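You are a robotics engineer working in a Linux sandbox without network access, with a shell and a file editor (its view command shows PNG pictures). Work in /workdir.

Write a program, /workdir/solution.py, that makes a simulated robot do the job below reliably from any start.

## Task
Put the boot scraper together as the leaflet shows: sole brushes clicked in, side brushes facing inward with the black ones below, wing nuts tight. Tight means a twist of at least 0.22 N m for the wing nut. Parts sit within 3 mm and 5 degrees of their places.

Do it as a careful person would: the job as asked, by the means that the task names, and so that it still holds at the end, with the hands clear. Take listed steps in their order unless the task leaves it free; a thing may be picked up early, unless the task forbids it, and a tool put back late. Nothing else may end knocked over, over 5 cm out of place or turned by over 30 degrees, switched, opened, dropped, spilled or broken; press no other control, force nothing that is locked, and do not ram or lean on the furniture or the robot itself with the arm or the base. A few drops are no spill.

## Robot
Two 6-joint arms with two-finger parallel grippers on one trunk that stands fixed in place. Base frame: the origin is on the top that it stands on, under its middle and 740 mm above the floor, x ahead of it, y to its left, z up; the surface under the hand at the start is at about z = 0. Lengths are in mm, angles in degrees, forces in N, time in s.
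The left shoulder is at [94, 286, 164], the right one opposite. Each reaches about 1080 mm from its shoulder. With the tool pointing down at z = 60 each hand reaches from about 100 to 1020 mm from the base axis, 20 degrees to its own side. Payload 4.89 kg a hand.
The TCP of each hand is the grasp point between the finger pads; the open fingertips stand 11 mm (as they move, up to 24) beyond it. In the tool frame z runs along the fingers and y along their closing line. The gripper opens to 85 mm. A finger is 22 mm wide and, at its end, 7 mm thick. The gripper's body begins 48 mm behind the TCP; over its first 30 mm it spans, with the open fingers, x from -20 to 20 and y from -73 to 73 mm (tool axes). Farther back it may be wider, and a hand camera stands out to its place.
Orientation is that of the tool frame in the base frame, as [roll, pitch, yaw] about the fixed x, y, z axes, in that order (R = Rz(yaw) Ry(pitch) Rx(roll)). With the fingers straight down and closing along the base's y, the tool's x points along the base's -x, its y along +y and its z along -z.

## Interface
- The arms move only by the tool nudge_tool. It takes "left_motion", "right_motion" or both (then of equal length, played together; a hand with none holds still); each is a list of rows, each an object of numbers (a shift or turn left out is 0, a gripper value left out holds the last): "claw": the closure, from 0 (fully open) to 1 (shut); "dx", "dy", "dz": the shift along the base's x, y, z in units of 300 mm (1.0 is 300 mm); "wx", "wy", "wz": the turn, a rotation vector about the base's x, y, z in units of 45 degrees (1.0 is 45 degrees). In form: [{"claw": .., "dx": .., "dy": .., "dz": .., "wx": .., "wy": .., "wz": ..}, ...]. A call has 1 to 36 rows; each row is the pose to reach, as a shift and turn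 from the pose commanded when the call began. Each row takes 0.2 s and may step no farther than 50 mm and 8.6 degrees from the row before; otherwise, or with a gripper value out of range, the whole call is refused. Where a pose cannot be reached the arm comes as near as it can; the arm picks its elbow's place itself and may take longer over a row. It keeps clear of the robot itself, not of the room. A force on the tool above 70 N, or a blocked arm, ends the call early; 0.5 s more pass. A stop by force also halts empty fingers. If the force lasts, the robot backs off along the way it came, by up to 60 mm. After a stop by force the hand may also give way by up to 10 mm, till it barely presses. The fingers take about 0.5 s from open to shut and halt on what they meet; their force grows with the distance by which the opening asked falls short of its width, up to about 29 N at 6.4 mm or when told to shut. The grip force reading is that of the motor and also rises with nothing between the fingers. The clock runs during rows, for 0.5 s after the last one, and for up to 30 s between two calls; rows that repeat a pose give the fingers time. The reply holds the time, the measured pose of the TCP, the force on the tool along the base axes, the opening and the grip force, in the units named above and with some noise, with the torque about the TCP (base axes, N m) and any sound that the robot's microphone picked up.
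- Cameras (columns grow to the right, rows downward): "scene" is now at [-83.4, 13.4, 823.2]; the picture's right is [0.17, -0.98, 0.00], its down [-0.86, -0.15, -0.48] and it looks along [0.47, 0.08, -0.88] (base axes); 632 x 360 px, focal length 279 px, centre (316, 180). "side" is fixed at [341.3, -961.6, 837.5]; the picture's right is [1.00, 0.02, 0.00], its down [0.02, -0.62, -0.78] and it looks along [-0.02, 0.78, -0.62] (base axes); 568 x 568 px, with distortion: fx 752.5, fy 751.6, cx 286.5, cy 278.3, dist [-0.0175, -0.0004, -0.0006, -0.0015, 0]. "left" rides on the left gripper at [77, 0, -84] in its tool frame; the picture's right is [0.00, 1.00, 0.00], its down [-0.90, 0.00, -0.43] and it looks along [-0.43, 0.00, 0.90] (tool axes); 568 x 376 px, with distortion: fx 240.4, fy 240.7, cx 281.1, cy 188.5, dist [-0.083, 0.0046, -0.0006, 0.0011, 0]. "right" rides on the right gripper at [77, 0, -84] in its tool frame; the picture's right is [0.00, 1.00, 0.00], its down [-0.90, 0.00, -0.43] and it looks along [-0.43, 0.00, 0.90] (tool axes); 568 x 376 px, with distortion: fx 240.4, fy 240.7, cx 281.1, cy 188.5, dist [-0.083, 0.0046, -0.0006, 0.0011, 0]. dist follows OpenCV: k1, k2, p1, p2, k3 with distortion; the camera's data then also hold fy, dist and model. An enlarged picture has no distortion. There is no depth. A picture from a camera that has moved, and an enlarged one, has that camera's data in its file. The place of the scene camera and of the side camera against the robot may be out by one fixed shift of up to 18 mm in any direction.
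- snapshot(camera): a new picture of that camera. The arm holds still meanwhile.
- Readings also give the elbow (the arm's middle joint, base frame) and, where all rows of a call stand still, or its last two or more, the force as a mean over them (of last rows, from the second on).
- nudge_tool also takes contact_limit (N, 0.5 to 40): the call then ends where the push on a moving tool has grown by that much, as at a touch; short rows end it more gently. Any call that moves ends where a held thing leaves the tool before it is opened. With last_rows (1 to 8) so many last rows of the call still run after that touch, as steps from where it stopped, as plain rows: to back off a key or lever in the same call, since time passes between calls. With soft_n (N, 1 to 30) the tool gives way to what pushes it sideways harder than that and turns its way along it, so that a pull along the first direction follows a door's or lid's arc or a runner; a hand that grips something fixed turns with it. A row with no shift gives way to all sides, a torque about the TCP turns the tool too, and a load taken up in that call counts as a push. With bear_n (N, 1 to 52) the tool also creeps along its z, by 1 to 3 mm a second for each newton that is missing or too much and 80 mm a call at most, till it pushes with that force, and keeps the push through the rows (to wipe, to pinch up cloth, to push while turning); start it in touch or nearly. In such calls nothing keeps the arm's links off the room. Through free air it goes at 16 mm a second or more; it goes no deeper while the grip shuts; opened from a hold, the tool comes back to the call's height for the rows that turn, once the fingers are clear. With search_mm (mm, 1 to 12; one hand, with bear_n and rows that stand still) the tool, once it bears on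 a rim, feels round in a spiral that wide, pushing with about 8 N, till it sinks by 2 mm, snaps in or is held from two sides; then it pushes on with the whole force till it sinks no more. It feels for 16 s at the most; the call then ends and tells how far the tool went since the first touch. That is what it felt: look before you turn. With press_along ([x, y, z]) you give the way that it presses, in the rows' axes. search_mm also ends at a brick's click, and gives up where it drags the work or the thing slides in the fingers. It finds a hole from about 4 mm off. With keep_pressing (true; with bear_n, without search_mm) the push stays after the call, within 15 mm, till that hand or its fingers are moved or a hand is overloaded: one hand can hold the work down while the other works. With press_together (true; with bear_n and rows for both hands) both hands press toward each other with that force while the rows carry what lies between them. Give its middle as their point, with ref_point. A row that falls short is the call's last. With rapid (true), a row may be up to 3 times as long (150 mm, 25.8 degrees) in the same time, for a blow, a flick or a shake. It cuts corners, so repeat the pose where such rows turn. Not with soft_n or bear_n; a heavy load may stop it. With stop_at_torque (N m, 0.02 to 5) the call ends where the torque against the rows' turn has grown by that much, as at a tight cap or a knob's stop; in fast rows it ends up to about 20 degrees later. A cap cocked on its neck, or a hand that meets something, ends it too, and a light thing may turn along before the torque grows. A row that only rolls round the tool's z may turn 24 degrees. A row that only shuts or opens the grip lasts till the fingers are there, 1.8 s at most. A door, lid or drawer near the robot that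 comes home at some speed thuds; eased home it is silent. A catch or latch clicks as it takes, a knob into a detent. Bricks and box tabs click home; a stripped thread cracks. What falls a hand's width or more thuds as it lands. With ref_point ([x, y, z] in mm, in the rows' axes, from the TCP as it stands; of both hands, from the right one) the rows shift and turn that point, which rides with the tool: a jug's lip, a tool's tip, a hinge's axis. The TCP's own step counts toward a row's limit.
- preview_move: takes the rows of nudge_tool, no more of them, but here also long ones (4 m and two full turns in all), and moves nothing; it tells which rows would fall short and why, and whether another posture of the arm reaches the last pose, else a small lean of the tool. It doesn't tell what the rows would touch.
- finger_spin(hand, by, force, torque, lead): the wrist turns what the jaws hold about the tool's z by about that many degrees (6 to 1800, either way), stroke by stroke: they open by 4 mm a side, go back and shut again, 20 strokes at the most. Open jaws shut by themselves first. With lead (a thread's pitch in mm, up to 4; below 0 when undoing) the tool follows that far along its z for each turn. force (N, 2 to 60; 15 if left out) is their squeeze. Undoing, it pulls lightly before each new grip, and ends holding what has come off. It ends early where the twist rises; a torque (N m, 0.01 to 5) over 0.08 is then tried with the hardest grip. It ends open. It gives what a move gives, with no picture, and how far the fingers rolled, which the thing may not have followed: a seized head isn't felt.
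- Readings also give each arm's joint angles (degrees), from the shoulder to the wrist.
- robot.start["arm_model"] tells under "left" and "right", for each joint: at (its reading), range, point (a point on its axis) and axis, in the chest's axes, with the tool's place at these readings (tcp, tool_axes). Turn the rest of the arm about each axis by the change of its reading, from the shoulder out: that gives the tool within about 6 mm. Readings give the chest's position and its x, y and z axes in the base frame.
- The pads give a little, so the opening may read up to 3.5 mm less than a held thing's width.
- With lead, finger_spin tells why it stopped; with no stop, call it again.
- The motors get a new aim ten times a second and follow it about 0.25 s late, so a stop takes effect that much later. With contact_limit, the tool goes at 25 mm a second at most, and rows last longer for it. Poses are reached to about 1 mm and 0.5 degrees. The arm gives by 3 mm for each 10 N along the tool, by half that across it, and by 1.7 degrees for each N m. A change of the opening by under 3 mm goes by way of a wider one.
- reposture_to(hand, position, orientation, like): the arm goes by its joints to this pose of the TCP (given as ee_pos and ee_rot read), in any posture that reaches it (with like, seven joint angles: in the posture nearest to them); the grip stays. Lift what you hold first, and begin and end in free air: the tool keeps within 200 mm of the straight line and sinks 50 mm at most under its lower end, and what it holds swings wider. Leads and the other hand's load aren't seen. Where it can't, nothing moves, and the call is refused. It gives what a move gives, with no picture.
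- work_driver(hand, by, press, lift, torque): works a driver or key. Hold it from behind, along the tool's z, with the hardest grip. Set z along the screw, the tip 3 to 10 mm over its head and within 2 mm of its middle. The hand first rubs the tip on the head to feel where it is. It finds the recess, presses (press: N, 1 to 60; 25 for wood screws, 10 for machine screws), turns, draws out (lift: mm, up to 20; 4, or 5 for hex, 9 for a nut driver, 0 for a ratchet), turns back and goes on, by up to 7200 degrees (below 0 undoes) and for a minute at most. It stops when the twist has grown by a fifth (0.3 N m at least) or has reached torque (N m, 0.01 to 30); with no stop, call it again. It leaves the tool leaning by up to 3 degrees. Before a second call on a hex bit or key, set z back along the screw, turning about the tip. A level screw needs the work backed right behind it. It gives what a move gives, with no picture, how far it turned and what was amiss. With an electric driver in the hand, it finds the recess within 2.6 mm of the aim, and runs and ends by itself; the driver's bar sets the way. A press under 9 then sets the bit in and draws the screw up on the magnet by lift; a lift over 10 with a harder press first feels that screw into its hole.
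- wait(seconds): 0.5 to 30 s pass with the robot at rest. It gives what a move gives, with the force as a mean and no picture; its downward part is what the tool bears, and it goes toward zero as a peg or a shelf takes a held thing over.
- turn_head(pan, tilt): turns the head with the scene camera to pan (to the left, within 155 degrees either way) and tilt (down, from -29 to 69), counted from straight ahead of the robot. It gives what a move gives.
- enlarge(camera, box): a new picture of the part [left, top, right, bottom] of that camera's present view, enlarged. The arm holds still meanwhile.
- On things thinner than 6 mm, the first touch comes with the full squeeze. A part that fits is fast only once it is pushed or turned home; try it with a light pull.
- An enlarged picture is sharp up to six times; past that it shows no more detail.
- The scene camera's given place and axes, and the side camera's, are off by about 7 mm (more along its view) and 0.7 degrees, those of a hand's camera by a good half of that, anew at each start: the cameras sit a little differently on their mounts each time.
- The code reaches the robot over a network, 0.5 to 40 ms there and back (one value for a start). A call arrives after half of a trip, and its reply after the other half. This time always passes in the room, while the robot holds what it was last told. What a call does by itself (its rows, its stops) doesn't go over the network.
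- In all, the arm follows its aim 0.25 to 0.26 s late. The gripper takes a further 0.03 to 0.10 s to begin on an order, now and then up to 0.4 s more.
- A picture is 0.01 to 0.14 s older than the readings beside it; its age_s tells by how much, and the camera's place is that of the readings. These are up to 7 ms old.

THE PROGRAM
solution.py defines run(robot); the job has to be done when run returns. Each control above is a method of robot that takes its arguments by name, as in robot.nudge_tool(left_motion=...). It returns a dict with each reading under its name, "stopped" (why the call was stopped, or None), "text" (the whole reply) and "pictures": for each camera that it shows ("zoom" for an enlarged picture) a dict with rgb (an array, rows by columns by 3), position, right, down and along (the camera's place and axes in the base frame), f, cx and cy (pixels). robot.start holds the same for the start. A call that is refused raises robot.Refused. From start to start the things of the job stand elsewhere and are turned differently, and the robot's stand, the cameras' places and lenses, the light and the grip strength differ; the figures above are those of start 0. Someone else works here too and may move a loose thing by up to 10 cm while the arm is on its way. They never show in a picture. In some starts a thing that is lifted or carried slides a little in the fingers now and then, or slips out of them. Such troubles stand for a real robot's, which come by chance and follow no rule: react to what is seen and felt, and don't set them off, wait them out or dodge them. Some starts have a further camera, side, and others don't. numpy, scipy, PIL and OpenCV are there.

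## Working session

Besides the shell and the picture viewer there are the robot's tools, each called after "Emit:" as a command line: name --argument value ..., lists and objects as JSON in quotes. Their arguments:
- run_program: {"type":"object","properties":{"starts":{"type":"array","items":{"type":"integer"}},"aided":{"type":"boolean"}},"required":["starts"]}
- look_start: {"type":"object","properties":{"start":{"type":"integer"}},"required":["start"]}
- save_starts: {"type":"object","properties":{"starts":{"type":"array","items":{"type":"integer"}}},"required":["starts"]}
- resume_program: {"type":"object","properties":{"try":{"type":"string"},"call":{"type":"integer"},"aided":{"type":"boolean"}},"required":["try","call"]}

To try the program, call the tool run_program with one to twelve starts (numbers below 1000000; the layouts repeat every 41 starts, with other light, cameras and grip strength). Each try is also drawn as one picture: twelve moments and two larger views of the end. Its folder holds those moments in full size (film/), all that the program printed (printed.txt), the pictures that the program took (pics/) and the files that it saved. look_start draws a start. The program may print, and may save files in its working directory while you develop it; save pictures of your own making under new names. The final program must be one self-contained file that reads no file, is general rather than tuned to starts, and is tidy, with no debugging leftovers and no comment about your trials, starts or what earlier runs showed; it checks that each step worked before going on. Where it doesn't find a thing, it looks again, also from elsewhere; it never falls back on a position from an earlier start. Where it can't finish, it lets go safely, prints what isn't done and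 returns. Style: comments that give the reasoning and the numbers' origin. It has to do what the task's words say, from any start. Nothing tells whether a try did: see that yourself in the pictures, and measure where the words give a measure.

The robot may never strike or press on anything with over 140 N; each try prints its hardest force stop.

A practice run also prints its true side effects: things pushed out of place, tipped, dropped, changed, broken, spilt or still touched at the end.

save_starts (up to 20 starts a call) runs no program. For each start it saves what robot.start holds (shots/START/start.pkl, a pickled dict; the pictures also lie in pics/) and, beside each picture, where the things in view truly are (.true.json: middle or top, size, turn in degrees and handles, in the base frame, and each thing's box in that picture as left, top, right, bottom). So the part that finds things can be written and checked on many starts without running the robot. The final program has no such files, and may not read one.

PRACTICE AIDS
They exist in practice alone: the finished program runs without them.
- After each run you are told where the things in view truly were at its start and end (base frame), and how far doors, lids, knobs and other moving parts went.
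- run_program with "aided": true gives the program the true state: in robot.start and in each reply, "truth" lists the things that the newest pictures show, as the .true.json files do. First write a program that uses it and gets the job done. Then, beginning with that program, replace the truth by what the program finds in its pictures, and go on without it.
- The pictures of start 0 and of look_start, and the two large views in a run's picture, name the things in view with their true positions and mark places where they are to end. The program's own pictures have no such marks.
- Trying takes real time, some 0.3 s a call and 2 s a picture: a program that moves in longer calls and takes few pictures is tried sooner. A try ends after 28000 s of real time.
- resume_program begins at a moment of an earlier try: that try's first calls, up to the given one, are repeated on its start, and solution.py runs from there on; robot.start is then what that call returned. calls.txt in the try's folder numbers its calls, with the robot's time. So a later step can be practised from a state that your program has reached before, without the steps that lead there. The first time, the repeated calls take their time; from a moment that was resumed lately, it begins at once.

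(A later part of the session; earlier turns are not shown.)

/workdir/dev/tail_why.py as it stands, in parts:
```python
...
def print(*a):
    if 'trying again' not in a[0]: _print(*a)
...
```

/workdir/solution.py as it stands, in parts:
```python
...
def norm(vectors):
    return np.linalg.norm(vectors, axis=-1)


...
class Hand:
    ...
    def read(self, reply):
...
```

```bash
cd /workdir; cat > dev/check_end.py <<'EOF'
import numpy as np
# true end poses as reported: base | bar | black x2 | yellow x2 | soles x2 | sleeves x4 | nuts x4  (heights were 34/54/80/31/27/103 in all)
E={
30:"327 82 -87|246 79 -87|338 164 -87,344 2 93|338 165 -87,345 0 93|346 114 -87,349 52 92|396 -9,387 180,296 -15,287 175|296 -14,396 -10,387 180,287 175",
31:"351 528 -89|270 527 -89|365 611 -89,367 446 90|364 611 -89,367 446 90|372 497 91,371 559 91|414 625,417 434,314 622,317 433|317 433,417 434,314 622,414 624",
32:"290 80 -88|209 77 -88|302 162 -88,307 -1 92|301 163 -88,306 -2 92|309 111 92,311 49 92|257 -16,251 173,357 -13,352 177|351 177,251 174,357 -13,257 -16",
33:"221 37 -89|140 35 -89|233 120 -88,238 -44 92|234 120 -88,236 -45 92|240 69 -89,242 7 -89|183 131,288 -56,282 134,187 -58|187 -59,183 131,283 134,287 -56",
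34:"248 70 167|265 149 167|166 75 -13,325 39 167|165 75 -13,325 38 167|274 43 -13,213 57 167|349 84,141 28,164 125,327 -14|326 -14,163 126,141 28,349 84",
35:"325 80 -90|243 81 -90|339 -2 90,338 163 -90|339 162 -90,340 -2 90|345 111 -90,345 49 -90|389 176,288 -15,389 -14,289 176|389 -15,289 -15,289 175,389 175",
36:"346 317 -88|264 314 92|357 399 -88,362 236 93|358 400 -88,363 235 92|365 349 92,367 287 -88|306 411,406 414,413 225,314 221|406 414,413 225,306 411,313 221",
37:"266 66 94|347 71 -86|246 146 -86,258 -16 93|257 -17 93,247 147 -86|244 95 -86,248 33 -86|208 -33,196 156,308 -27,296 163|195 156,295 163,208 -33,308 -27",
38:"316 90 -92|235 92 -92|334 171 -92,328 7 88|333 172 -92,327 7 88|338 120 88,335 58 88|377 -8,384 182,284 186,277 -3|377 -8,284 186,277 -4,384 182",
39:"321 604 -91|239 606 -91|338 686 -92,332 522 89|333 522 89,338 686 -92|342 635 88,340 573 -92|387 697,383 508,283 510,287 700|283 510,387 698,383 508,287 700",
40:"310 431 -91|229 431 89|325 513 -90,323 348 89|323 348 89,325 513 -90|330 399 -91,330 461 -91|375 525,276 525,373 335,273 337|275 526,373 335,273 336,375 525"}
ST=[(-95,-35),(-95,65),(95,-35),(95,65)]; SB=[(-81.5,15),(81.5,15)]
P=[[(0,-81)],SB,SB,[(-31,21),(31,21)],ST,ST]
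w=lambda a,p:(a+p/2)%p-p/2
for s,t in E.items():
    g=[[np.array(x.split(),float) for x in k.split(',')] for k in t.split('|')]; b=g[0][0]; a=np.radians(b[2]); R=np.array([[np.cos(a),-np.sin(a)],[np.sin(a),np.cos(a)]])
    D=[];A=[];ok=True
    for i,(parts,pl) in enumerate(zip(g[1:],P)):
        used=set()
        for p in parts:
            l=(p[:2]-b[:2])@R; d=np.linalg.norm(np.array(pl)-l,axis=1); j=d.argmin(); used.add(j); D.append(d[j])
            if i in(1,2): A.append(abs(w(p[2]+90-b[2]-np.sign(pl[j][0])*90*1,360)) if False else abs(w(p[2]-b[2]-(180 if pl[j][0]>0 else 0),360)))
            elif len(p)>2: A.append(abs(w(p[2]-b[2],180)))
        ok&=len(used)==len(pl)
    print(s,'all places filled',ok,'worst mm %.1f'%max(D),'worst deg',max(A))
EOF
python3 dev/check_end.py
echo "nut twists in the logged batch:"; grep -h "  tight" runs/042_*/log.txt | awk '{print $5}' | sort -n | sed -n '1p;$p'; grep -h "  tight" runs/042_*/log.txt | wc -l
python3 - <<'EOF'
import cv2,glob,numpy as np,json
ims=[]
for r in sorted(glob.glob('/workdir/runs/04[45]_start*')):
    im=cv2.imread(r+'/film.png'); a=im[600:,:]
    a=cv2.resize(a,(800,250),interpolation=cv2.INTER_AREA); cv2.putText(a,r[-2:],(5,30),0,1,(0,0,255),2); ims.append(a)
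ims.append(np.zeros_like(ims[0]))
cv2.imwrite('/workdir/v/ends.png',np.vstack([np.hstack(ims[i:i+2]) for i in range(0,12,2)]))
EOF
md5sum solution.py runs/045_start40/solution.py
```

```text
30 all places filled True worst mm 2.3 worst deg 1.0
31 all places filled True worst mm 1.4 worst deg 1.0
32 all places filled True worst mm 2.1 worst deg 0.0
33 all places filled True worst mm 2.5 worst deg 1.0
34 all places filled True worst mm 2.2 worst deg 0.0
35 all places filled True worst mm 2.5 worst deg 0.0
36 all places filled True worst mm 1.8 worst deg 1.0
37 all places filled True worst mm 1.8 worst deg 1.0
38 all places filled True worst mm 1.5 worst deg 0.0
39 all places filled True worst mm 2.6 worst deg 1.0
40 all places filled True worst mm 1.8 worst deg 1.0
nut twists in the logged batch:
0.38
0.76
44
72300aafe171a76d20f1af80c935733f  solution.py
72300aafe171a76d20f1af80c935733f  runs/045_start40/solution.py
```

View /workdir/v/ends.png

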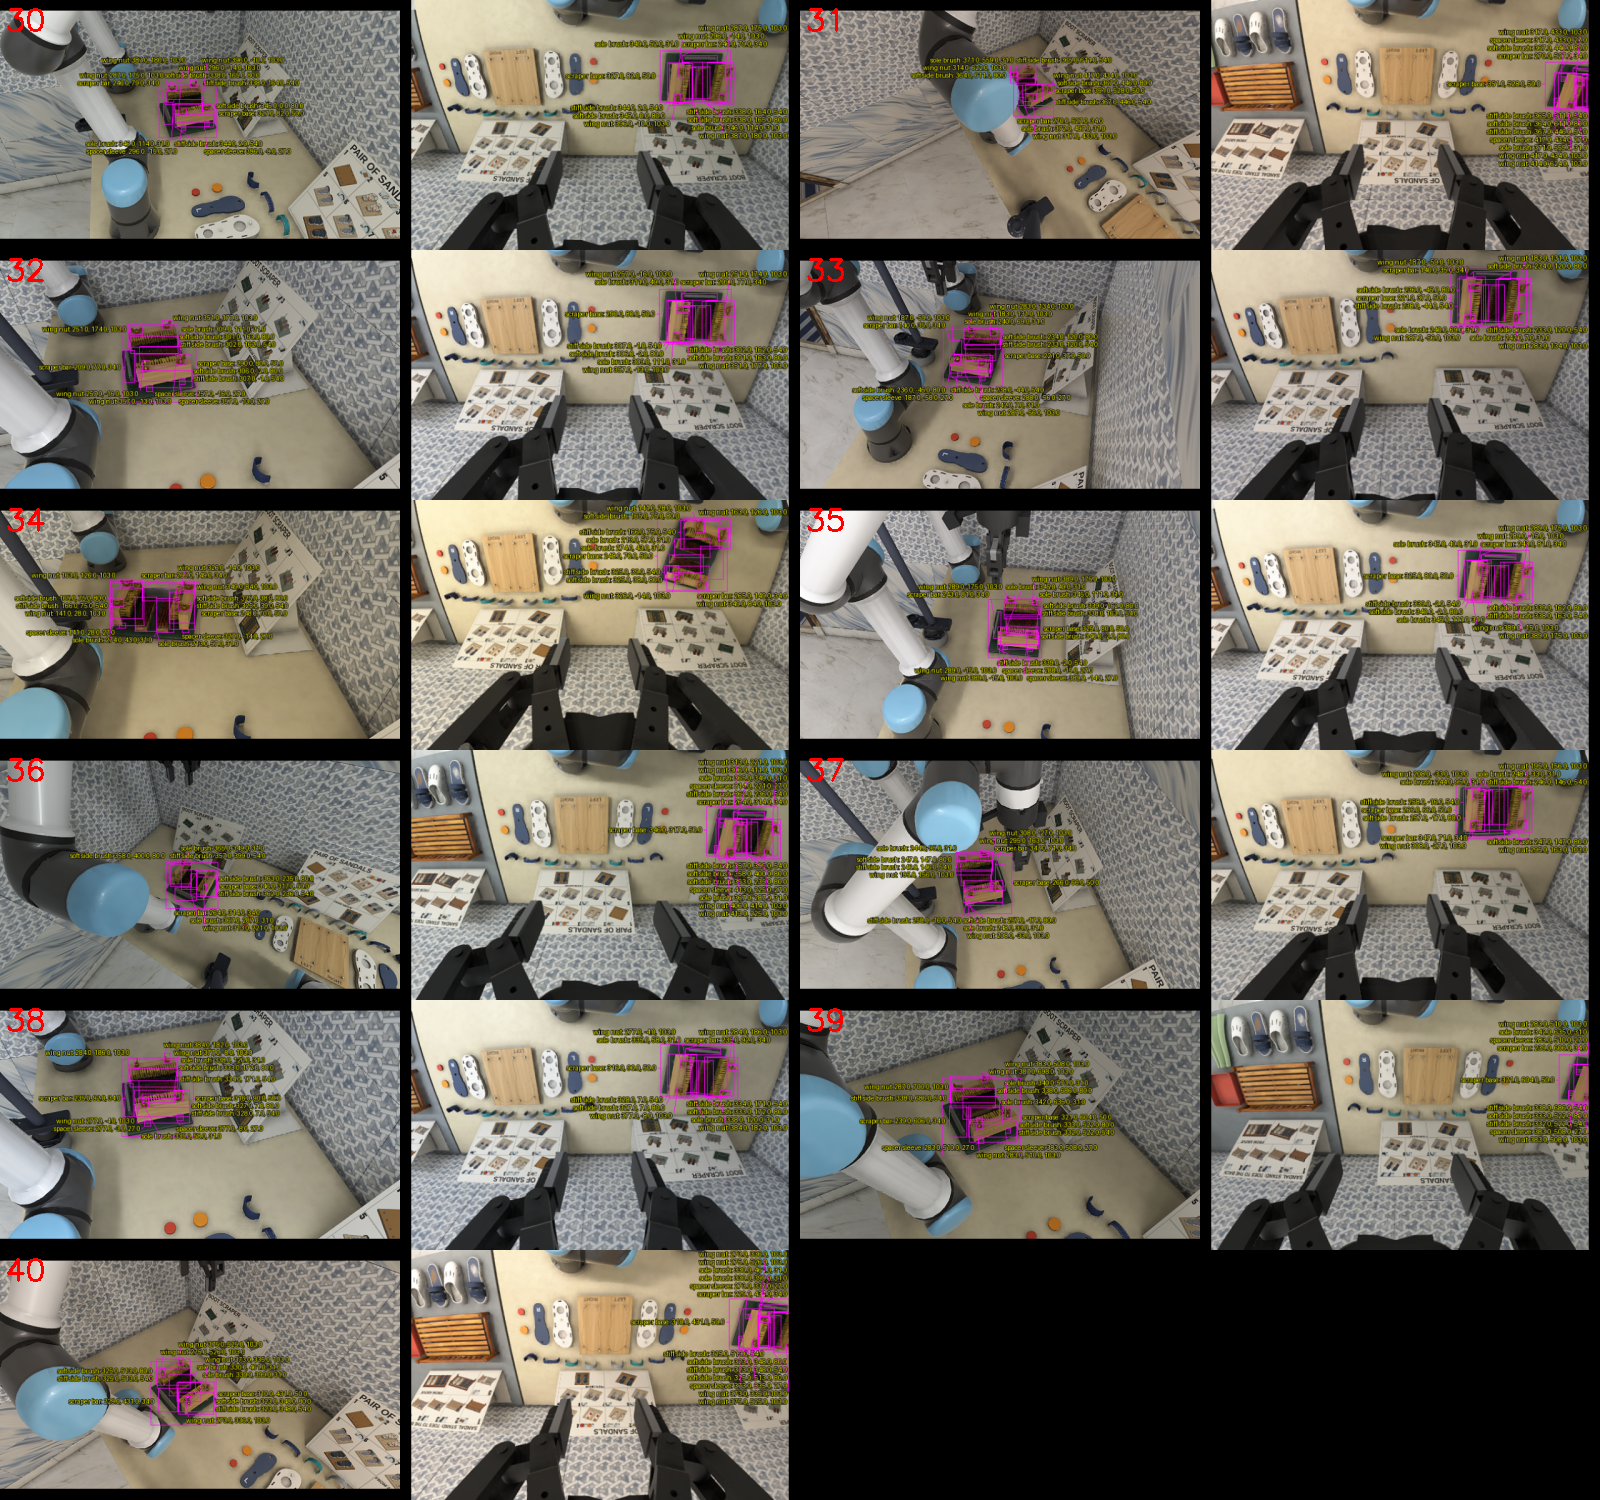

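View /workdir/runs/045_start36/film.png

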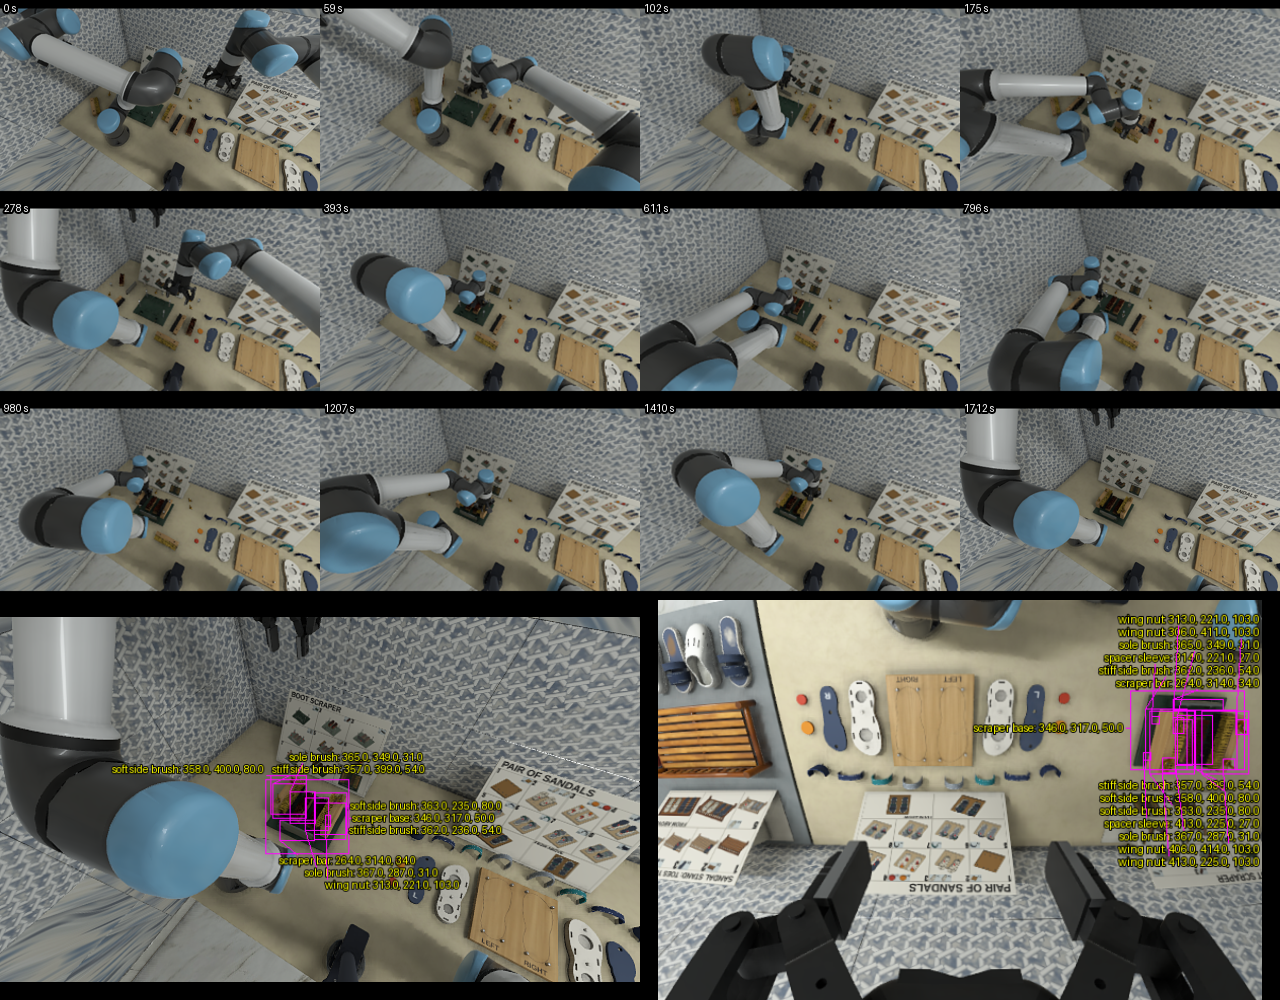

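Emit:
run_program --starts '[41012,82025,123018,164003,205027,246026,287020,328008,369002,410022]'

```text
start 41012: the program ran to its end; ended at 1571 s after 1013 calls; force stops 0; side effects: none; picture: runs/046_start41012/film.png
truly, at the start (base frame, mm): scraper base middle [302.0, 278.0, 50.0], turned -91.0 degrees; scraper bar middle [477.0, 243.0, 21.0], turned 103.0 degrees; stiff side brush middle [317.0, 472.0, 13.0], turned -89.0 degrees; soft side brush middle [323.0, 544.0, 13.0], turned -90.0 degrees; stiff side brush middle [322.0, 16.0, 13.0], turned 87.0 degrees; soft side brush middle [276.0, 101.0, 13.0], turned 92.0 degrees; spacer sleeve middle [386.0, 677.0, 14.0], turned -46.0 degrees; spacer sleeve middle [607.0, 527.0, 14.0], turned -129.0 degrees; spacer sleeve middle [433.0, 120.0, 14.0], turned -176.0 degrees; spacer sleeve middle [519.0, -5.0, 14.0], turned 133.0 degrees; sole brush middle [366.0, 616.0, 18.0], turned -101.0 degrees; sole brush middle [312.0, -86.0, 18.0], turned -94.0 degrees; wing nut middle [253.0, 696.0, 10.0], turned -96.0 degrees; wing nut middle [521.0, 622.0, 10.0], turned 8.0 degrees; wing nut middle [615.0, 8.0, 10.0], turned -172.0 degrees; wing nut middle [449.0, -61.0, 10.0], turned 81.0 degrees
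truly, at the end (base frame, mm): scraper base middle [312.0, 239.0, 50.0], turned -98.0 degrees; scraper bar middle [231.0, 251.0, 34.0], turned 82.0 degrees; stiff side brush middle [337.0, 318.0, 54.0], turned -98.0 degrees; soft side brush middle [338.0, 319.0, 80.0], turned -98.0 degrees; stiff side brush middle [315.0, 157.0, 54.0], turned 82.0 degrees; soft side brush middle [314.0, 156.0, 80.0], turned 82.0 degrees; spacer sleeve middle [362.0, 136.0, 27.0], turned -38.0 degrees; spacer sleeve middle [289.0, 339.0, 27.0], turned -86.0 degrees; spacer sleeve middle [263.0, 151.0, 27.0], turned -179.0 degrees; spacer sleeve middle [388.0, 324.0, 27.0], turned 140.0 degrees; sole brush middle [336.0, 267.0, 31.0], turned -98.0 degrees; sole brush middle [327.0, 206.0, 31.0], turned -98.0 degrees; wing nut middle [361.0, 136.0, 103.0], turned 28.0 degrees; wing nut middle [262.0, 150.0, 103.0], turned -145.0 degrees; wing nut middle [289.0, 339.0, 103.0], turned 18.0 degrees; wing nut middle [388.0, 324.0, 103.0], turned -95.0 degrees
The boot scraper is put together.

start 82025: the program ran to its end; ended at 1420 s after 915 calls; force stops 0; side effects: none; picture: runs/046_start82025/film.png
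truly, at the start (base frame, mm): scraper base middle [286.0, 471.0, 50.0], turned -2.0 degrees; scraper bar middle [460.0, 400.0, 21.0], turned 75.0 degrees; stiff side brush middle [285.0, 635.0, 13.0], turned -103.0 degrees; soft side brush middle [395.0, 745.0, 13.0], turned -90.0 degrees; stiff side brush middle [296.0, 223.0, 13.0], turned 92.0 degrees; soft side brush middle [211.0, 307.0, 13.0], turned 96.0 degrees; spacer sleeve middle [259.0, 812.0, 14.0], turned 161.0 degrees; spacer sleeve middle [399.0, 654.0, 14.0], turned 71.0 degrees; spacer sleeve middle [401.0, 45.0, 14.0], turned -166.0 degrees; spacer sleeve middle [429.0, 98.0, 14.0], turned -39.0 degrees; sole brush middle [144.0, 817.0, 18.0], turned -10.0 degrees; sole brush middle [194.0, 122.0, 18.0], turned -90.0 degrees; wing nut middle [421.0, 889.0, 10.0], turned -68.0 degrees; wing nut middle [524.0, 772.0, 10.0], turned 68.0 degrees; wing nut middle [435.0, 254.0, 10.0], turned -151.0 degrees; wing nut middle [541.0, 185.0, 10.0], turned 52.0 degrees
truly, at the end (base frame, mm): scraper base middle [384.0, 432.0, 50.0], turned -1.0 degrees; scraper bar middle [382.0, 350.0, 34.0], turned 178.0 degrees; stiff side brush middle [467.0, 444.0, 54.0], turned 179.0 degrees; soft side brush middle [302.0, 447.0, 80.0], turned -1.0 degrees; stiff side brush middle [302.0, 448.0, 54.0], turned -1.0 degrees; soft side brush middle [466.0, 443.0, 80.0], turned 179.0 degrees; spacer sleeve middle [481.0, 493.0, 27.0], turned 156.0 degrees; spacer sleeve middle [477.0, 393.0, 27.0], turned 66.0 degrees; spacer sleeve middle [288.0, 399.0, 27.0], turned -167.0 degrees; spacer sleeve middle [291.0, 498.0, 27.0], turned -39.0 degrees; sole brush middle [353.0, 452.0, 31.0], turned -1.0 degrees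; sole brush middle [415.0, 451.0, 31.0], turned -1.0 degrees; wing nut middle [288.0, 398.0, 103.0], turned -31.0 degrees; wing nut middle [478.0, 393.0, 103.0], turned -136.0 degrees; wing nut middle [480.0, 493.0, 103.0], turned 48.0 degrees; wing nut middle [290.0, 498.0, 103.0], turned -110.0 degrees
The boot scraper is put together.

start 123018: the program ran to its end; ended at 1636 s after 1070 calls; force stops 0; side effects: none; picture: runs/046_start123018/film.png
truly, at the start (base frame, mm): scraper base middle [285.0, 388.0, 50.0], turned -96.0 degrees; scraper bar middle [442.0, 369.0, 21.0], turned -84.0 degrees; stiff side brush middle [209.0, 599.0, 13.0], turned -105.0 degrees; soft side brush middle [553.0, 717.0, 13.0], turned 132.0 degrees; stiff side brush middle [321.0, 120.0, 13.0], turned 83.0 degrees; soft side brush middle [336.0, 203.0, 13.0], turned 87.0 degrees; spacer sleeve middle [432.0, 268.0, 14.0], turned 149.0 degrees; spacer sleeve middle [322.0, 571.0, 14.0], turned -121.0 degrees; spacer sleeve middle [432.0, 575.0, 14.0], turned 95.0 degrees; spacer sleeve middle [505.0, 72.0, 14.0], turned -117.0 degrees; sole brush middle [255.0, 687.0, 18.0], turned -83.0 degrees; sole brush middle [234.0, 10.0, 18.0], turned -91.0 degrees; wing nut middle [424.0, 690.0, 10.0], turned 177.0 degrees; wing nut middle [325.0, 800.0, 10.0], turned 104.0 degrees; wing nut middle [463.0, 54.0, 10.0], turned -107.0 degrees; wing nut middle [461.0, 122.0, 10.0], turned -140.0 degrees
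truly, at the end (base frame, mm): scraper base middle [321.0, 317.0, 50.0], turned -96.0 degrees; scraper bar middle [240.0, 326.0, 34.0], turned -96.0 degrees; stiff side brush middle [343.0, 398.0, 54.0], turned -96.0 degrees; soft side brush middle [327.0, 234.0, 80.0], turned 84.0 degrees; stiff side brush middle [327.0, 234.0, 54.0], turned 84.0 degrees; soft side brush middle [343.0, 398.0, 80.0], turned -96.0 degrees; spacer sleeve middle [294.0, 416.0, 27.0], turned -164.0 degrees; spacer sleeve middle [394.0, 406.0, 27.0], turned -120.0 degrees; spacer sleeve middle [375.0, 217.0, 27.0], turned 95.0 degrees; spacer sleeve middle [275.0, 226.0, 27.0], turned -121.0 degrees; sole brush middle [344.0, 346.0, 31.0], turned -96.0 degrees; sole brush middle [338.0, 284.0, 31.0], turned -96.0 degrees; wing nut middle [375.0, 216.0, 103.0], turned -5.0 degrees; wing nut middle [294.0, 415.0, 103.0], turned -112.0 degrees; wing nut middle [394.0, 405.0, 103.0], turned 36.0 degrees; wing nut middle [276.0, 226.0, 103.0], turned 15.0 degrees
the scraper bar has slipped out of the fingers; trying again
the black side brush has slipped out of the fingers; trying again
the black side brush has slid in the fingers; trying again
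The boot scraper is put together.

start 164003: the program ran to its end; ended at 1451 s after 949 calls; force stops 0; side effects: none; picture: runs/046_start164003/film.png
truly, at the start (base frame, mm): scraper base middle [309.0, 378.0, 50.0], turned -88.0 degrees; scraper bar middle [463.0, 461.0, 21.0], turned -72.0 degrees; stiff side brush middle [275.0, 558.0, 13.0], turned -92.0 degrees; soft side brush middle [364.0, 650.0, 13.0], turned -101.0 degrees; stiff side brush middle [383.0, 103.0, 13.0], turned -91.0 degrees; soft side brush middle [228.0, 185.0, 13.0], turned 85.0 degrees; spacer sleeve middle [255.0, 781.0, 14.0], turned 41.0 degrees; spacer sleeve middle [232.0, 717.0, 14.0], turned 131.0 degrees; spacer sleeve middle [361.0, 163.0, 14.0], turned 44.0 degrees; spacer sleeve middle [506.0, 94.0, 14.0], turned -9.0 degrees; sole brush middle [423.0, 776.0, 18.0], turned -68.0 degrees; sole brush middle [347.0, 29.0, 18.0], turned -101.0 degrees; wing nut middle [494.0, 581.0, 10.0], turned -108.0 degrees; wing nut middle [123.0, 612.0, 10.0], turned -24.0 degrees; wing nut middle [400.0, 214.0, 10.0], turned 106.0 degrees; wing nut middle [634.0, 100.0, 10.0], turned -83.0 degrees
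truly, at the end (base frame, mm): scraper base middle [353.0, 313.0, 50.0], turned -88.0 degrees; scraper bar middle [271.0, 311.0, 34.0], turned -88.0 degrees; stiff side brush middle [368.0, 232.0, 54.0], turned 91.0 degrees; soft side brush middle [365.0, 396.0, 80.0], turned -88.0 degrees; stiff side brush middle [365.0, 396.0, 54.0], turned -88.0 degrees; soft side brush middle [370.0, 231.0, 80.0], turned 92.0 degrees; spacer sleeve middle [313.0, 407.0, 27.0], turned 38.0 degrees; spacer sleeve middle [414.0, 410.0, 27.0], turned 130.0 degrees; spacer sleeve middle [419.0, 221.0, 27.0], turned 45.0 degrees; spacer sleeve middle [319.0, 218.0, 27.0], turned -15.0 degrees; sole brush middle [373.0, 283.0, 31.0], turned -89.0 degrees; sole brush middle [372.0, 345.0, 31.0], turned -88.0 degrees; wing nut middle [319.0, 217.0, 103.0], turned 49.0 degrees; wing nut middle [314.0, 407.0, 103.0], turned 30.0 degrees; wing nut middle [414.0, 410.0, 103.0], turned 66.0 degrees; wing nut middle [419.0, 220.0, 103.0], turned 15.0 degrees
The boot scraper is put together.

start 205027: the program ran to its end; ended at 1781 s after 1134 calls; force stops 0; side effects: none; picture: runs/046_start205027/film.png
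truly, at the start (base frame, mm): scraper base middle [278.0, 383.0, 50.0], turned -95.0 degrees; scraper bar middle [451.0, 356.0, 21.0], turned -65.0 degrees; stiff side brush middle [244.0, 560.0, 13.0], turned -91.0 degrees; soft side brush middle [634.0, 738.0, 13.0], turned 122.0 degrees; stiff side brush middle [318.0, 97.0, 13.0], turned 87.0 degrees; soft side brush middle [268.0, 186.0, 13.0], turned -97.0 degrees; spacer sleeve middle [440.0, 575.0, 14.0], turned 146.0 degrees; spacer sleeve middle [391.0, 590.0, 14.0], turned 133.0 degrees; spacer sleeve middle [476.0, 267.0, 14.0], turned -71.0 degrees; spacer sleeve middle [420.0, 229.0, 14.0], turned 30.0 degrees; sole brush middle [176.0, 688.0, 18.0], turned -127.0 degrees; sole brush middle [352.0, 14.0, 18.0], turned -88.0 degrees; wing nut middle [464.0, 532.0, 10.0], turned 3.0 degrees; wing nut middle [445.0, 677.0, 10.0], turned -9.0 degrees; wing nut middle [450.0, 96.0, 10.0], turned -165.0 degrees; wing nut middle [558.0, 89.0, 10.0], turned -124.0 degrees
truly, at the end (base frame, mm): scraper base middle [329.0, 275.0, 50.0], turned -95.0 degrees; scraper bar middle [248.0, 282.0, 34.0], turned -95.0 degrees; stiff side brush middle [351.0, 355.0, 54.0], turned -95.0 degrees; soft side brush middle [336.0, 192.0, 80.0], turned 85.0 degrees; stiff side brush middle [336.0, 192.0, 54.0], turned 85.0 degrees; soft side brush middle [349.0, 356.0, 80.0], turned -95.0 degrees; spacer sleeve middle [286.0, 183.0, 27.0], turned 136.0 degrees; spacer sleeve middle [386.0, 174.0, 27.0], turned 128.0 degrees; spacer sleeve middle [401.0, 364.0, 27.0], turned -71.0 degrees; spacer sleeve middle [301.0, 373.0, 27.0], turned 63.0 degrees; sole brush middle [352.0, 304.0, 31.0], turned -95.0 degrees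; sole brush middle [346.0, 242.0, 31.0], turned -94.0 degrees; wing nut middle [285.0, 183.0, 103.0], turned -155.0 degrees; wing nut middle [401.0, 364.0, 103.0], turned 112.0 degrees; wing nut middle [385.0, 175.0, 103.0], turned -14.0 degrees; wing nut middle [301.0, 372.0, 103.0], turned 26.0 degrees
the black side brush has slipped out of the fingers; trying again
the black side brush did not go home; trying again
the black side brush has slipped out of the fingers; trying again
the wing nut has slipped out of the fingers; trying again
The boot scraper is put together.

start 246026: the program ran to its end; ended at 1727 s after 1043 calls; force stops 0; side effects: none; picture: runs/046_start246026/film.png
truly, at the start (base frame, mm): scraper base middle [265.0, 573.0, 50.0], turned 168.0 degrees; scraper bar middle [473.0, 636.0, 21.0], turned -93.0 degrees; stiff side brush middle [354.0, 760.0, 13.0], turned -89.0 degrees; soft side brush middle [178.0, 857.0, 13.0], turned -78.0 degrees; stiff side brush middle [314.0, 314.0, 13.0], turned 91.0 degrees; soft side brush middle [239.0, 394.0, 13.0], turned 89.0 degrees; spacer sleeve middle [637.0, 903.0, 14.0], turned -166.0 degrees; spacer sleeve middle [476.0, 945.0, 14.0], turned -96.0 degrees; spacer sleeve middle [375.0, 392.0, 14.0], turned 141.0 degrees; spacer sleeve middle [468.0, 376.0, 14.0], turned -80.0 degrees; sole brush middle [267.0, 981.0, 18.0], turned 108.0 degrees; sole brush middle [267.0, 226.0, 18.0], turned 101.0 degrees; wing nut middle [542.0, 916.0, 10.0], turned -62.0 degrees; wing nut middle [582.0, 812.0, 10.0], turned 154.0 degrees; wing nut middle [560.0, 295.0, 10.0], turned 146.0 degrees; wing nut middle [456.0, 200.0, 10.0], turned 166.0 degrees
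truly, at the end (base frame, mm): scraper base middle [372.0, 611.0, 50.0], turned 177.0 degrees; scraper bar middle [376.0, 692.0, 34.0], turned 177.0 degrees; stiff side brush middle [289.0, 600.0, 54.0], turned -3.0 degrees; soft side brush middle [453.0, 593.0, 80.0], turned 177.0 degrees; stiff side brush middle [452.0, 592.0, 54.0], turned 177.0 degrees; soft side brush middle [289.0, 600.0, 80.0], turned -3.0 degrees; spacer sleeve middle [468.0, 642.0, 27.0], turned -162.0 degrees; spacer sleeve middle [274.0, 551.0, 27.0], turned -103.0 degrees; spacer sleeve middle [279.0, 651.0, 27.0], turned 144.0 degrees; spacer sleeve middle [464.0, 542.0, 27.0], turned -74.0 degrees; sole brush middle [340.0, 592.0, 31.0], turned 177.0 degrees; sole brush middle [402.0, 589.0, 31.0], turned 177.0 degrees; wing nut middle [468.0, 642.0, 103.0], turned 113.0 degrees; wing nut middle [274.0, 551.0, 103.0], turned 80.0 degrees; wing nut middle [464.0, 542.0, 103.0], turned -125.0 degrees; wing nut middle [278.0, 651.0, 103.0], turned -168.0 degrees
the yellow side brush has slid in the fingers; trying again
the wing nut has slipped out of the fingers; trying again
The boot scraper is put together.

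start 287020: the program ran to its end; ended at 1451 s after 918 calls; force stops 0; side effects: none; picture: runs/046_start287020/film.png
truly, at the start (base frame, mm): scraper base middle [287.0, 484.0, 50.0], turned -88.0 degrees; scraper bar middle [478.0, 476.0, 21.0], turned -90.0 degrees; stiff side brush middle [297.0, 658.0, 13.0], turned -87.0 degrees; soft side brush middle [139.0, 806.0, 13.0], turned -147.0 degrees; stiff side brush middle [421.0, 247.0, 13.0], turned -165.0 degrees; soft side brush middle [209.0, 270.0, 13.0], turned -87.0 degrees; spacer sleeve middle [442.0, 559.0, 14.0], turned -112.0 degrees; spacer sleeve middle [245.0, 779.0, 14.0], turned 35.0 degrees; spacer sleeve middle [350.0, 221.0, 14.0], turned 93.0 degrees; spacer sleeve middle [495.0, 166.0, 14.0], turned -115.0 degrees; sole brush middle [422.0, 735.0, 18.0], turned 6.0 degrees; sole brush middle [219.0, 134.0, 18.0], turned 86.0 degrees; wing nut middle [439.0, 613.0, 10.0], turned 98.0 degrees; wing nut middle [415.0, 841.0, 10.0], turned -87.0 degrees; wing nut middle [605.0, 182.0, 10.0], turned 85.0 degrees; wing nut middle [544.0, 239.0, 10.0], turned 47.0 degrees
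truly, at the end (base frame, mm): scraper base middle [322.0, 436.0, 50.0], turned -89.0 degrees; scraper bar middle [240.0, 435.0, 34.0], turned 91.0 degrees; stiff side brush middle [334.0, 518.0, 54.0], turned -88.0 degrees; soft side brush middle [335.0, 519.0, 80.0], turned -89.0 degrees; stiff side brush middle [338.0, 354.0, 54.0], turned 91.0 degrees; soft side brush middle [338.0, 354.0, 80.0], turned 91.0 degrees; spacer sleeve middle [284.0, 530.0, 27.0], turned -111.0 degrees; spacer sleeve middle [383.0, 532.0, 27.0], turned 23.0 degrees; spacer sleeve middle [388.0, 343.0, 27.0], turned 96.0 degrees; spacer sleeve middle [288.0, 340.0, 27.0], turned -93.0 degrees; sole brush middle [342.0, 405.0, 31.0], turned 91.0 degrees; sole brush middle [341.0, 467.0, 31.0], turned 91.0 degrees; wing nut middle [388.0, 342.0, 103.0], turned -110.0 degrees; wing nut middle [383.0, 532.0, 103.0], turned 96.0 degrees; wing nut middle [283.0, 530.0, 103.0], turned -119.0 degrees; wing nut middle [288.0, 340.0, 103.0], turned -165.0 degrees
the hand met something; trying again
The boot scraper is put together.

start 328008: the program ran to its end; ended at 1278 s after 774 calls; force stops 0; side effects: none; picture: runs/046_start328008/film.png
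truly, at the start (base frame, mm): scraper base middle [304.0, 86.0, 50.0], turned 7.0 degrees; scraper bar middle [476.0, 65.0, 21.0], turned -79.0 degrees; stiff side brush middle [265.0, 250.0, 13.0], turned -83.0 degrees; soft side brush middle [294.0, 359.0, 13.0], turned -67.0 degrees; stiff side brush middle [353.0, -172.0, 13.0], turned 88.0 degrees; soft side brush middle [295.0, -88.0, 13.0], turned 98.0 degrees; spacer sleeve middle [487.0, 162.0, 14.0], turned 73.0 degrees; spacer sleeve middle [451.0, 423.0, 14.0], turned 174.0 degrees; spacer sleeve middle [479.0, -68.0, 14.0], turned -152.0 degrees; spacer sleeve middle [586.0, -233.0, 14.0], turned -38.0 degrees; sole brush middle [407.0, 505.0, 18.0], turned 80.0 degrees; sole brush middle [220.0, -283.0, 18.0], turned -79.0 degrees; wing nut middle [538.0, 457.0, 10.0], turned 5.0 degrees; wing nut middle [499.0, 356.0, 10.0], turned -133.0 degrees; wing nut middle [348.0, -269.0, 10.0], turned -127.0 degrees; wing nut middle [629.0, -212.0, 10.0], turned -97.0 degrees
truly, at the end (base frame, mm): scraper base middle [303.0, 86.0, 50.0], turned 7.0 degrees; scraper bar middle [312.0, 5.0, 34.0], turned 6.0 degrees; stiff side brush middle [383.0, 110.0, 54.0], turned -173.0 degrees; soft side brush middle [220.0, 90.0, 80.0], turned 7.0 degrees; stiff side brush middle [220.0, 90.0, 54.0], turned 6.0 degrees; soft side brush middle [383.0, 109.0, 80.0], turned -173.0 degrees; spacer sleeve middle [401.0, 61.0, 27.0], turned 78.0 degrees; spacer sleeve middle [202.0, 138.0, 27.0], turned -125.0 degrees; spacer sleeve middle [214.0, 39.0, 27.0], turned -153.0 degrees; spacer sleeve middle [389.0, 161.0, 27.0], turned -26.0 degrees; sole brush middle [331.0, 109.0, 31.0], turned 7.0 degrees; sole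 brush middle [270.0, 102.0, 31.0], turned 7.0 degrees; wing nut middle [201.0, 138.0, 103.0], turned -34.0 degrees; wing nut middle [390.0, 161.0, 103.0], turned 24.0 degrees; wing nut middle [402.0, 61.0, 103.0], turned 59.0 degrees; wing nut middle [213.0, 38.0, 103.0], turned 77.0 degrees
The boot scraper is put together.

start 369002: the program ran to its end; ended at 1367 s after 834 calls; force stops 0; side effects: none; picture: runs/046_start369002/film.png
truly, at the start (base frame, mm): scraper base middle [316.0, 83.0, 50.0], turned -89.0 degrees; scraper bar middle [484.0, 16.0, 21.0], turned -93.0 degrees; stiff side brush middle [362.0, 257.0, 13.0], turned -84.0 degrees; soft side brush middle [419.0, 384.0, 13.0], turned 83.0 degrees; stiff side brush middle [336.0, -169.0, 13.0], turned 90.0 degrees; soft side brush middle [325.0, -98.0, 13.0], turned 90.0 degrees; spacer sleeve middle [615.0, 374.0, 14.0], turned 40.0 degrees; spacer sleeve middle [611.0, 451.0, 14.0], turned 27.0 degrees; spacer sleeve middle [581.0, -172.0, 14.0], turned 74.0 degrees; spacer sleeve middle [462.0, -98.0, 14.0], turned -1.0 degrees; sole brush middle [248.0, 438.0, 18.0], turned -41.0 degrees; sole brush middle [364.0, -263.0, 18.0], turned -79.0 degrees; wing nut middle [467.0, 156.0, 10.0], turned 128.0 degrees; wing nut middle [341.0, 487.0, 10.0], turned -101.0 degrees; wing nut middle [547.0, -285.0, 10.0], turned -6.0 degrees; wing nut middle [500.0, -237.0, 10.0], turned -44.0 degrees
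truly, at the end (base frame, mm): scraper base middle [316.0, 83.0, 50.0], turned -90.0 degrees; scraper bar middle [234.0, 83.0, 34.0], turned -89.0 degrees; stiff side brush middle [330.0, 165.0, 54.0], turned -90.0 degrees; soft side brush middle [329.0, 166.0, 80.0], turned -89.0 degrees; stiff side brush middle [331.0, 1.0, 54.0], turned 90.0 degrees; soft side brush middle [330.0, 1.0, 80.0], turned 91.0 degrees; spacer sleeve middle [379.0, 179.0, 27.0], turned 82.0 degrees; spacer sleeve middle [381.0, -11.0, 27.0], turned 65.0 degrees; spacer sleeve middle [281.0, -12.0, 27.0], turned 74.0 degrees; spacer sleeve middle [279.0, 178.0, 27.0], turned -12.0 degrees; sole brush middle [336.0, 52.0, 31.0], turned -89.0 degrees; sole brush middle [336.0, 114.0, 31.0], turned -89.0 degrees; wing nut middle [379.0, 179.0, 103.0], turned -68.0 degrees; wing nut middle [279.0, 178.0, 103.0], turned 165.0 degrees; wing nut middle [281.0, -12.0, 103.0], turned 148.0 degrees; wing nut middle [381.0, -11.0, 103.0], turned 156.0 degrees
The boot scraper is put together.

start 410022: the program ran to its end; ended at 1817 s after 1118 calls; force stops 0; side effects: none; picture: runs/046_start410022/film.png
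truly, at the start (base frame, mm): scraper base middle [311.0, 68.0, 50.0], turned -89.0 degrees; scraper bar middle [450.0, 46.0, 21.0], turned -93.0 degrees; stiff side brush middle [241.0, 272.0, 13.0], turned 94.0 degrees; soft side brush middle [364.0, 452.0, 13.0], turned 67.0 degrees; stiff side brush middle [220.0, -208.0, 13.0], turned 116.0 degrees; soft side brush middle [377.0, -98.0, 13.0], turned 90.0 degrees; spacer sleeve middle [378.0, 272.0, 14.0], turned -173.0 degrees; spacer sleeve middle [220.0, 445.0, 14.0], turned 176.0 degrees; spacer sleeve middle [495.0, 0.0, 14.0], turned 28.0 degrees; spacer sleeve middle [453.0, 163.0, 14.0], turned 20.0 degrees; sole brush middle [591.0, 387.0, 18.0], turned -165.0 degrees; sole brush middle [406.0, -226.0, 18.0], turned 82.0 degrees; wing nut middle [407.0, 312.0, 10.0], turned 164.0 degrees; wing nut middle [483.0, 402.0, 10.0], turned -104.0 degrees; wing nut middle [495.0, -133.0, 10.0], turned -24.0 degrees; wing nut middle [406.0, -317.0, 10.0], turned -30.0 degrees
truly, at the end (base frame, mm): scraper base middle [310.0, 69.0, 50.0], turned -88.0 degrees; scraper bar middle [229.0, 66.0, 34.0], turned -88.0 degrees; stiff side brush middle [322.0, 151.0, 54.0], turned -88.0 degrees; soft side brush middle [326.0, -13.0, 80.0], turned 92.0 degrees; stiff side brush middle [327.0, -13.0, 54.0], turned 92.0 degrees; soft side brush middle [321.0, 151.0, 80.0], turned -88.0 degrees; spacer sleeve middle [271.0, 162.0, 27.0], turned -171.0 degrees; spacer sleeve middle [377.0, -25.0, 27.0], turned 176.0 degrees; spacer sleeve middle [277.0, -27.0, 27.0], turned 21.0 degrees; spacer sleeve middle [372.0, 165.0, 27.0], turned 14.0 degrees; sole brush middle [331.0, 38.0, 31.0], turned 91.0 degrees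; sole brush middle [330.0, 100.0, 31.0], turned -88.0 degrees; wing nut middle [277.0, -27.0, 103.0], turned -5.0 degrees; wing nut middle [272.0, 163.0, 103.0], turned -27.0 degrees; wing nut middle [377.0, -25.0, 103.0], turned 161.0 degrees; wing nut middle [372.0, 165.0, 103.0], turned 169.0 degrees
the hand met something; trying again
the yellow side brush has slid in the fingers; trying again
the wing nut has slipped out of the fingers; trying again
The boot scraper is put together.
```

```bash
cd /workdir; python3 - <<'EOF'
s=open('dev/check_end.py').read()
a=s.index('E={'); b=s.index('ST=[')
E='''E={
41012:"312 239 -98|231 251 82|337 318 -98,315 157 82|338 319 -98,314 156 82|336 267 -98,327 206 -98|362 136,289 339,263 151,388 324|361 136,262 150,289 339,388 324",
82025:"384 432 -1|382 350 178|467 444 179,302 448 -1|302 447 -1,466 443 179|353 452 -1,415 451 -1|481 493,477 393,288 399,291 498|288 398,478 393,480 493,290 498",
123018:"321 317 -96|240 326 -96|343 398 -96,327 234 84|327 234 84,343 398 -96|344 346 -96,338 284 -96|294 416,394 406,375 217,275 226|375 216,294 415,394 405,276 226",
164003:"353 313 -88|271 311 -88|368 232 91,365 396 -88|365 396 -88,370 231 92|373 283 -89,372 345 -88|313 407,414 410,419 221,319 218|319 217,314 407,414 410,419 220",
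205027:"329 275 -95|248 282 -95|351 355 -95,336 192 85|336 192 85,349 356 -95|352 304 -95,346 242 -94|286 183,386 174,401 364,301 373|285 183,401 364,385 175,301 372",
246026:"372 611 177|376 692 177|289 600 -3,452 592 177|453 593 177,289 600 -3|340 592 177,402 589 177|468 642,274 551,279 651,464 542|468 642,274 551,464 542,278 651",
287020:"322 436 -89|240 435 91|334 518 -88,338 354 91|335 519 -89,338 354 91|342 405 91,341 467 91|284 530,383 532,388 343,288 340|388 342,383 532,283 530,288 340",
328008:"303 86 7|312 5 6|383 110 -173,220 90 6|220 90 7,383 109 -173|331 109 7,270 102 7|401 61,202 138,214 39,389 161|201 138,390 161,402 61,213 38",
369002:"316 83 -90|234 83 -89|330 165 -90,331 1 90|329 166 -89,330 1 91|336 52 -89,336 114 -89|379 179,381 -11,281 -12,279 178|379 179,279 178,281 -12,381 -11",
410022:"310 69 -88|229 66 -88|322 151 -88,327 -13 92|326 -13 92,321 151 -88|331 38 91,330 100 -88|271 162,377 -25,277 -27,372 165|277 -27,272 163,377 -25,372 165"}
'''
exec(s[:a]+E+s[b:])
import cv2,glob,numpy as np
ims=[]
for r in sorted(glob.glob('/workdir/runs/046_start*')):
    im=cv2.imread(sorted(glob.glob(r+'/film/11_*'))[0]); a=cv2.resize(im,(632,360)); cv2.putText(a,r.split('start')[1],(5,30),0,1,(0,0,255),2); ims.append(a[:,:520])
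ims+= [np.zeros_like(ims[0])]*2
cv2.imwrite('/workdir/v/ends2.png',np.vstack([np.hstack(ims[i:i+3]) for i in range(0,12,3)]))
EOF
echo; cat runs/04[456]_*/printed.txt | sed -E 's/the (sole brush|scraper bar|sleeve|black side brush|yellow side brush|wing nut)/X/' | sort | uniq -c
echo "tries with drops: $(grep -l 'slipped out' runs/04[456]_*/printed.txt | wc -l)"; echo "tries with any retry: $(grep -l 'trying again' runs/04[456]_*/printed.txt | wc -l)"
md5sum solution.py runs/046_start41012/solution.py runs/044_start30/solution.py
```

```text
41012 all places filled True worst mm 2.1 worst deg 0.0
82025 all places filled True worst mm 2.7 worst deg 1.0
123018 all places filled True worst mm 2.3 worst deg 0.0
164003 all places filled True worst mm 2.8 worst deg 1.0
205027 all places filled True worst mm 2.3 worst deg 1.0
246026 all places filled True worst mm 1.3 worst deg 0.0
287020 all places filled True worst mm 2.4 worst deg 1.0
328008 all places filled True worst mm 2.0 worst deg 1.0
369002 all places filled True worst mm 2.5 worst deg 1.0
410022 all places filled True worst mm 2.1 worst deg 1.0

     21 The boot scraper is put together.
      2 X did not go home; trying again
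      8 X has slid in the fingers; trying again
     11 X has slipped out of the fingers; trying again
      1 X is not where it was; trying again
      1 X needs another grip; trying again
      1 the fingers did not close on X; trying again
      2 the hand met something; trying again
tries with drops: 6
tries with any retry: 13
72300aafe171a76d20f1af80c935733f  solution.py
72300aafe171a76d20f1af80c935733f  runs/046_start41012/solution.py
72300aafe171a76d20f1af80c935733f  runs/044_start30/solution.py
```

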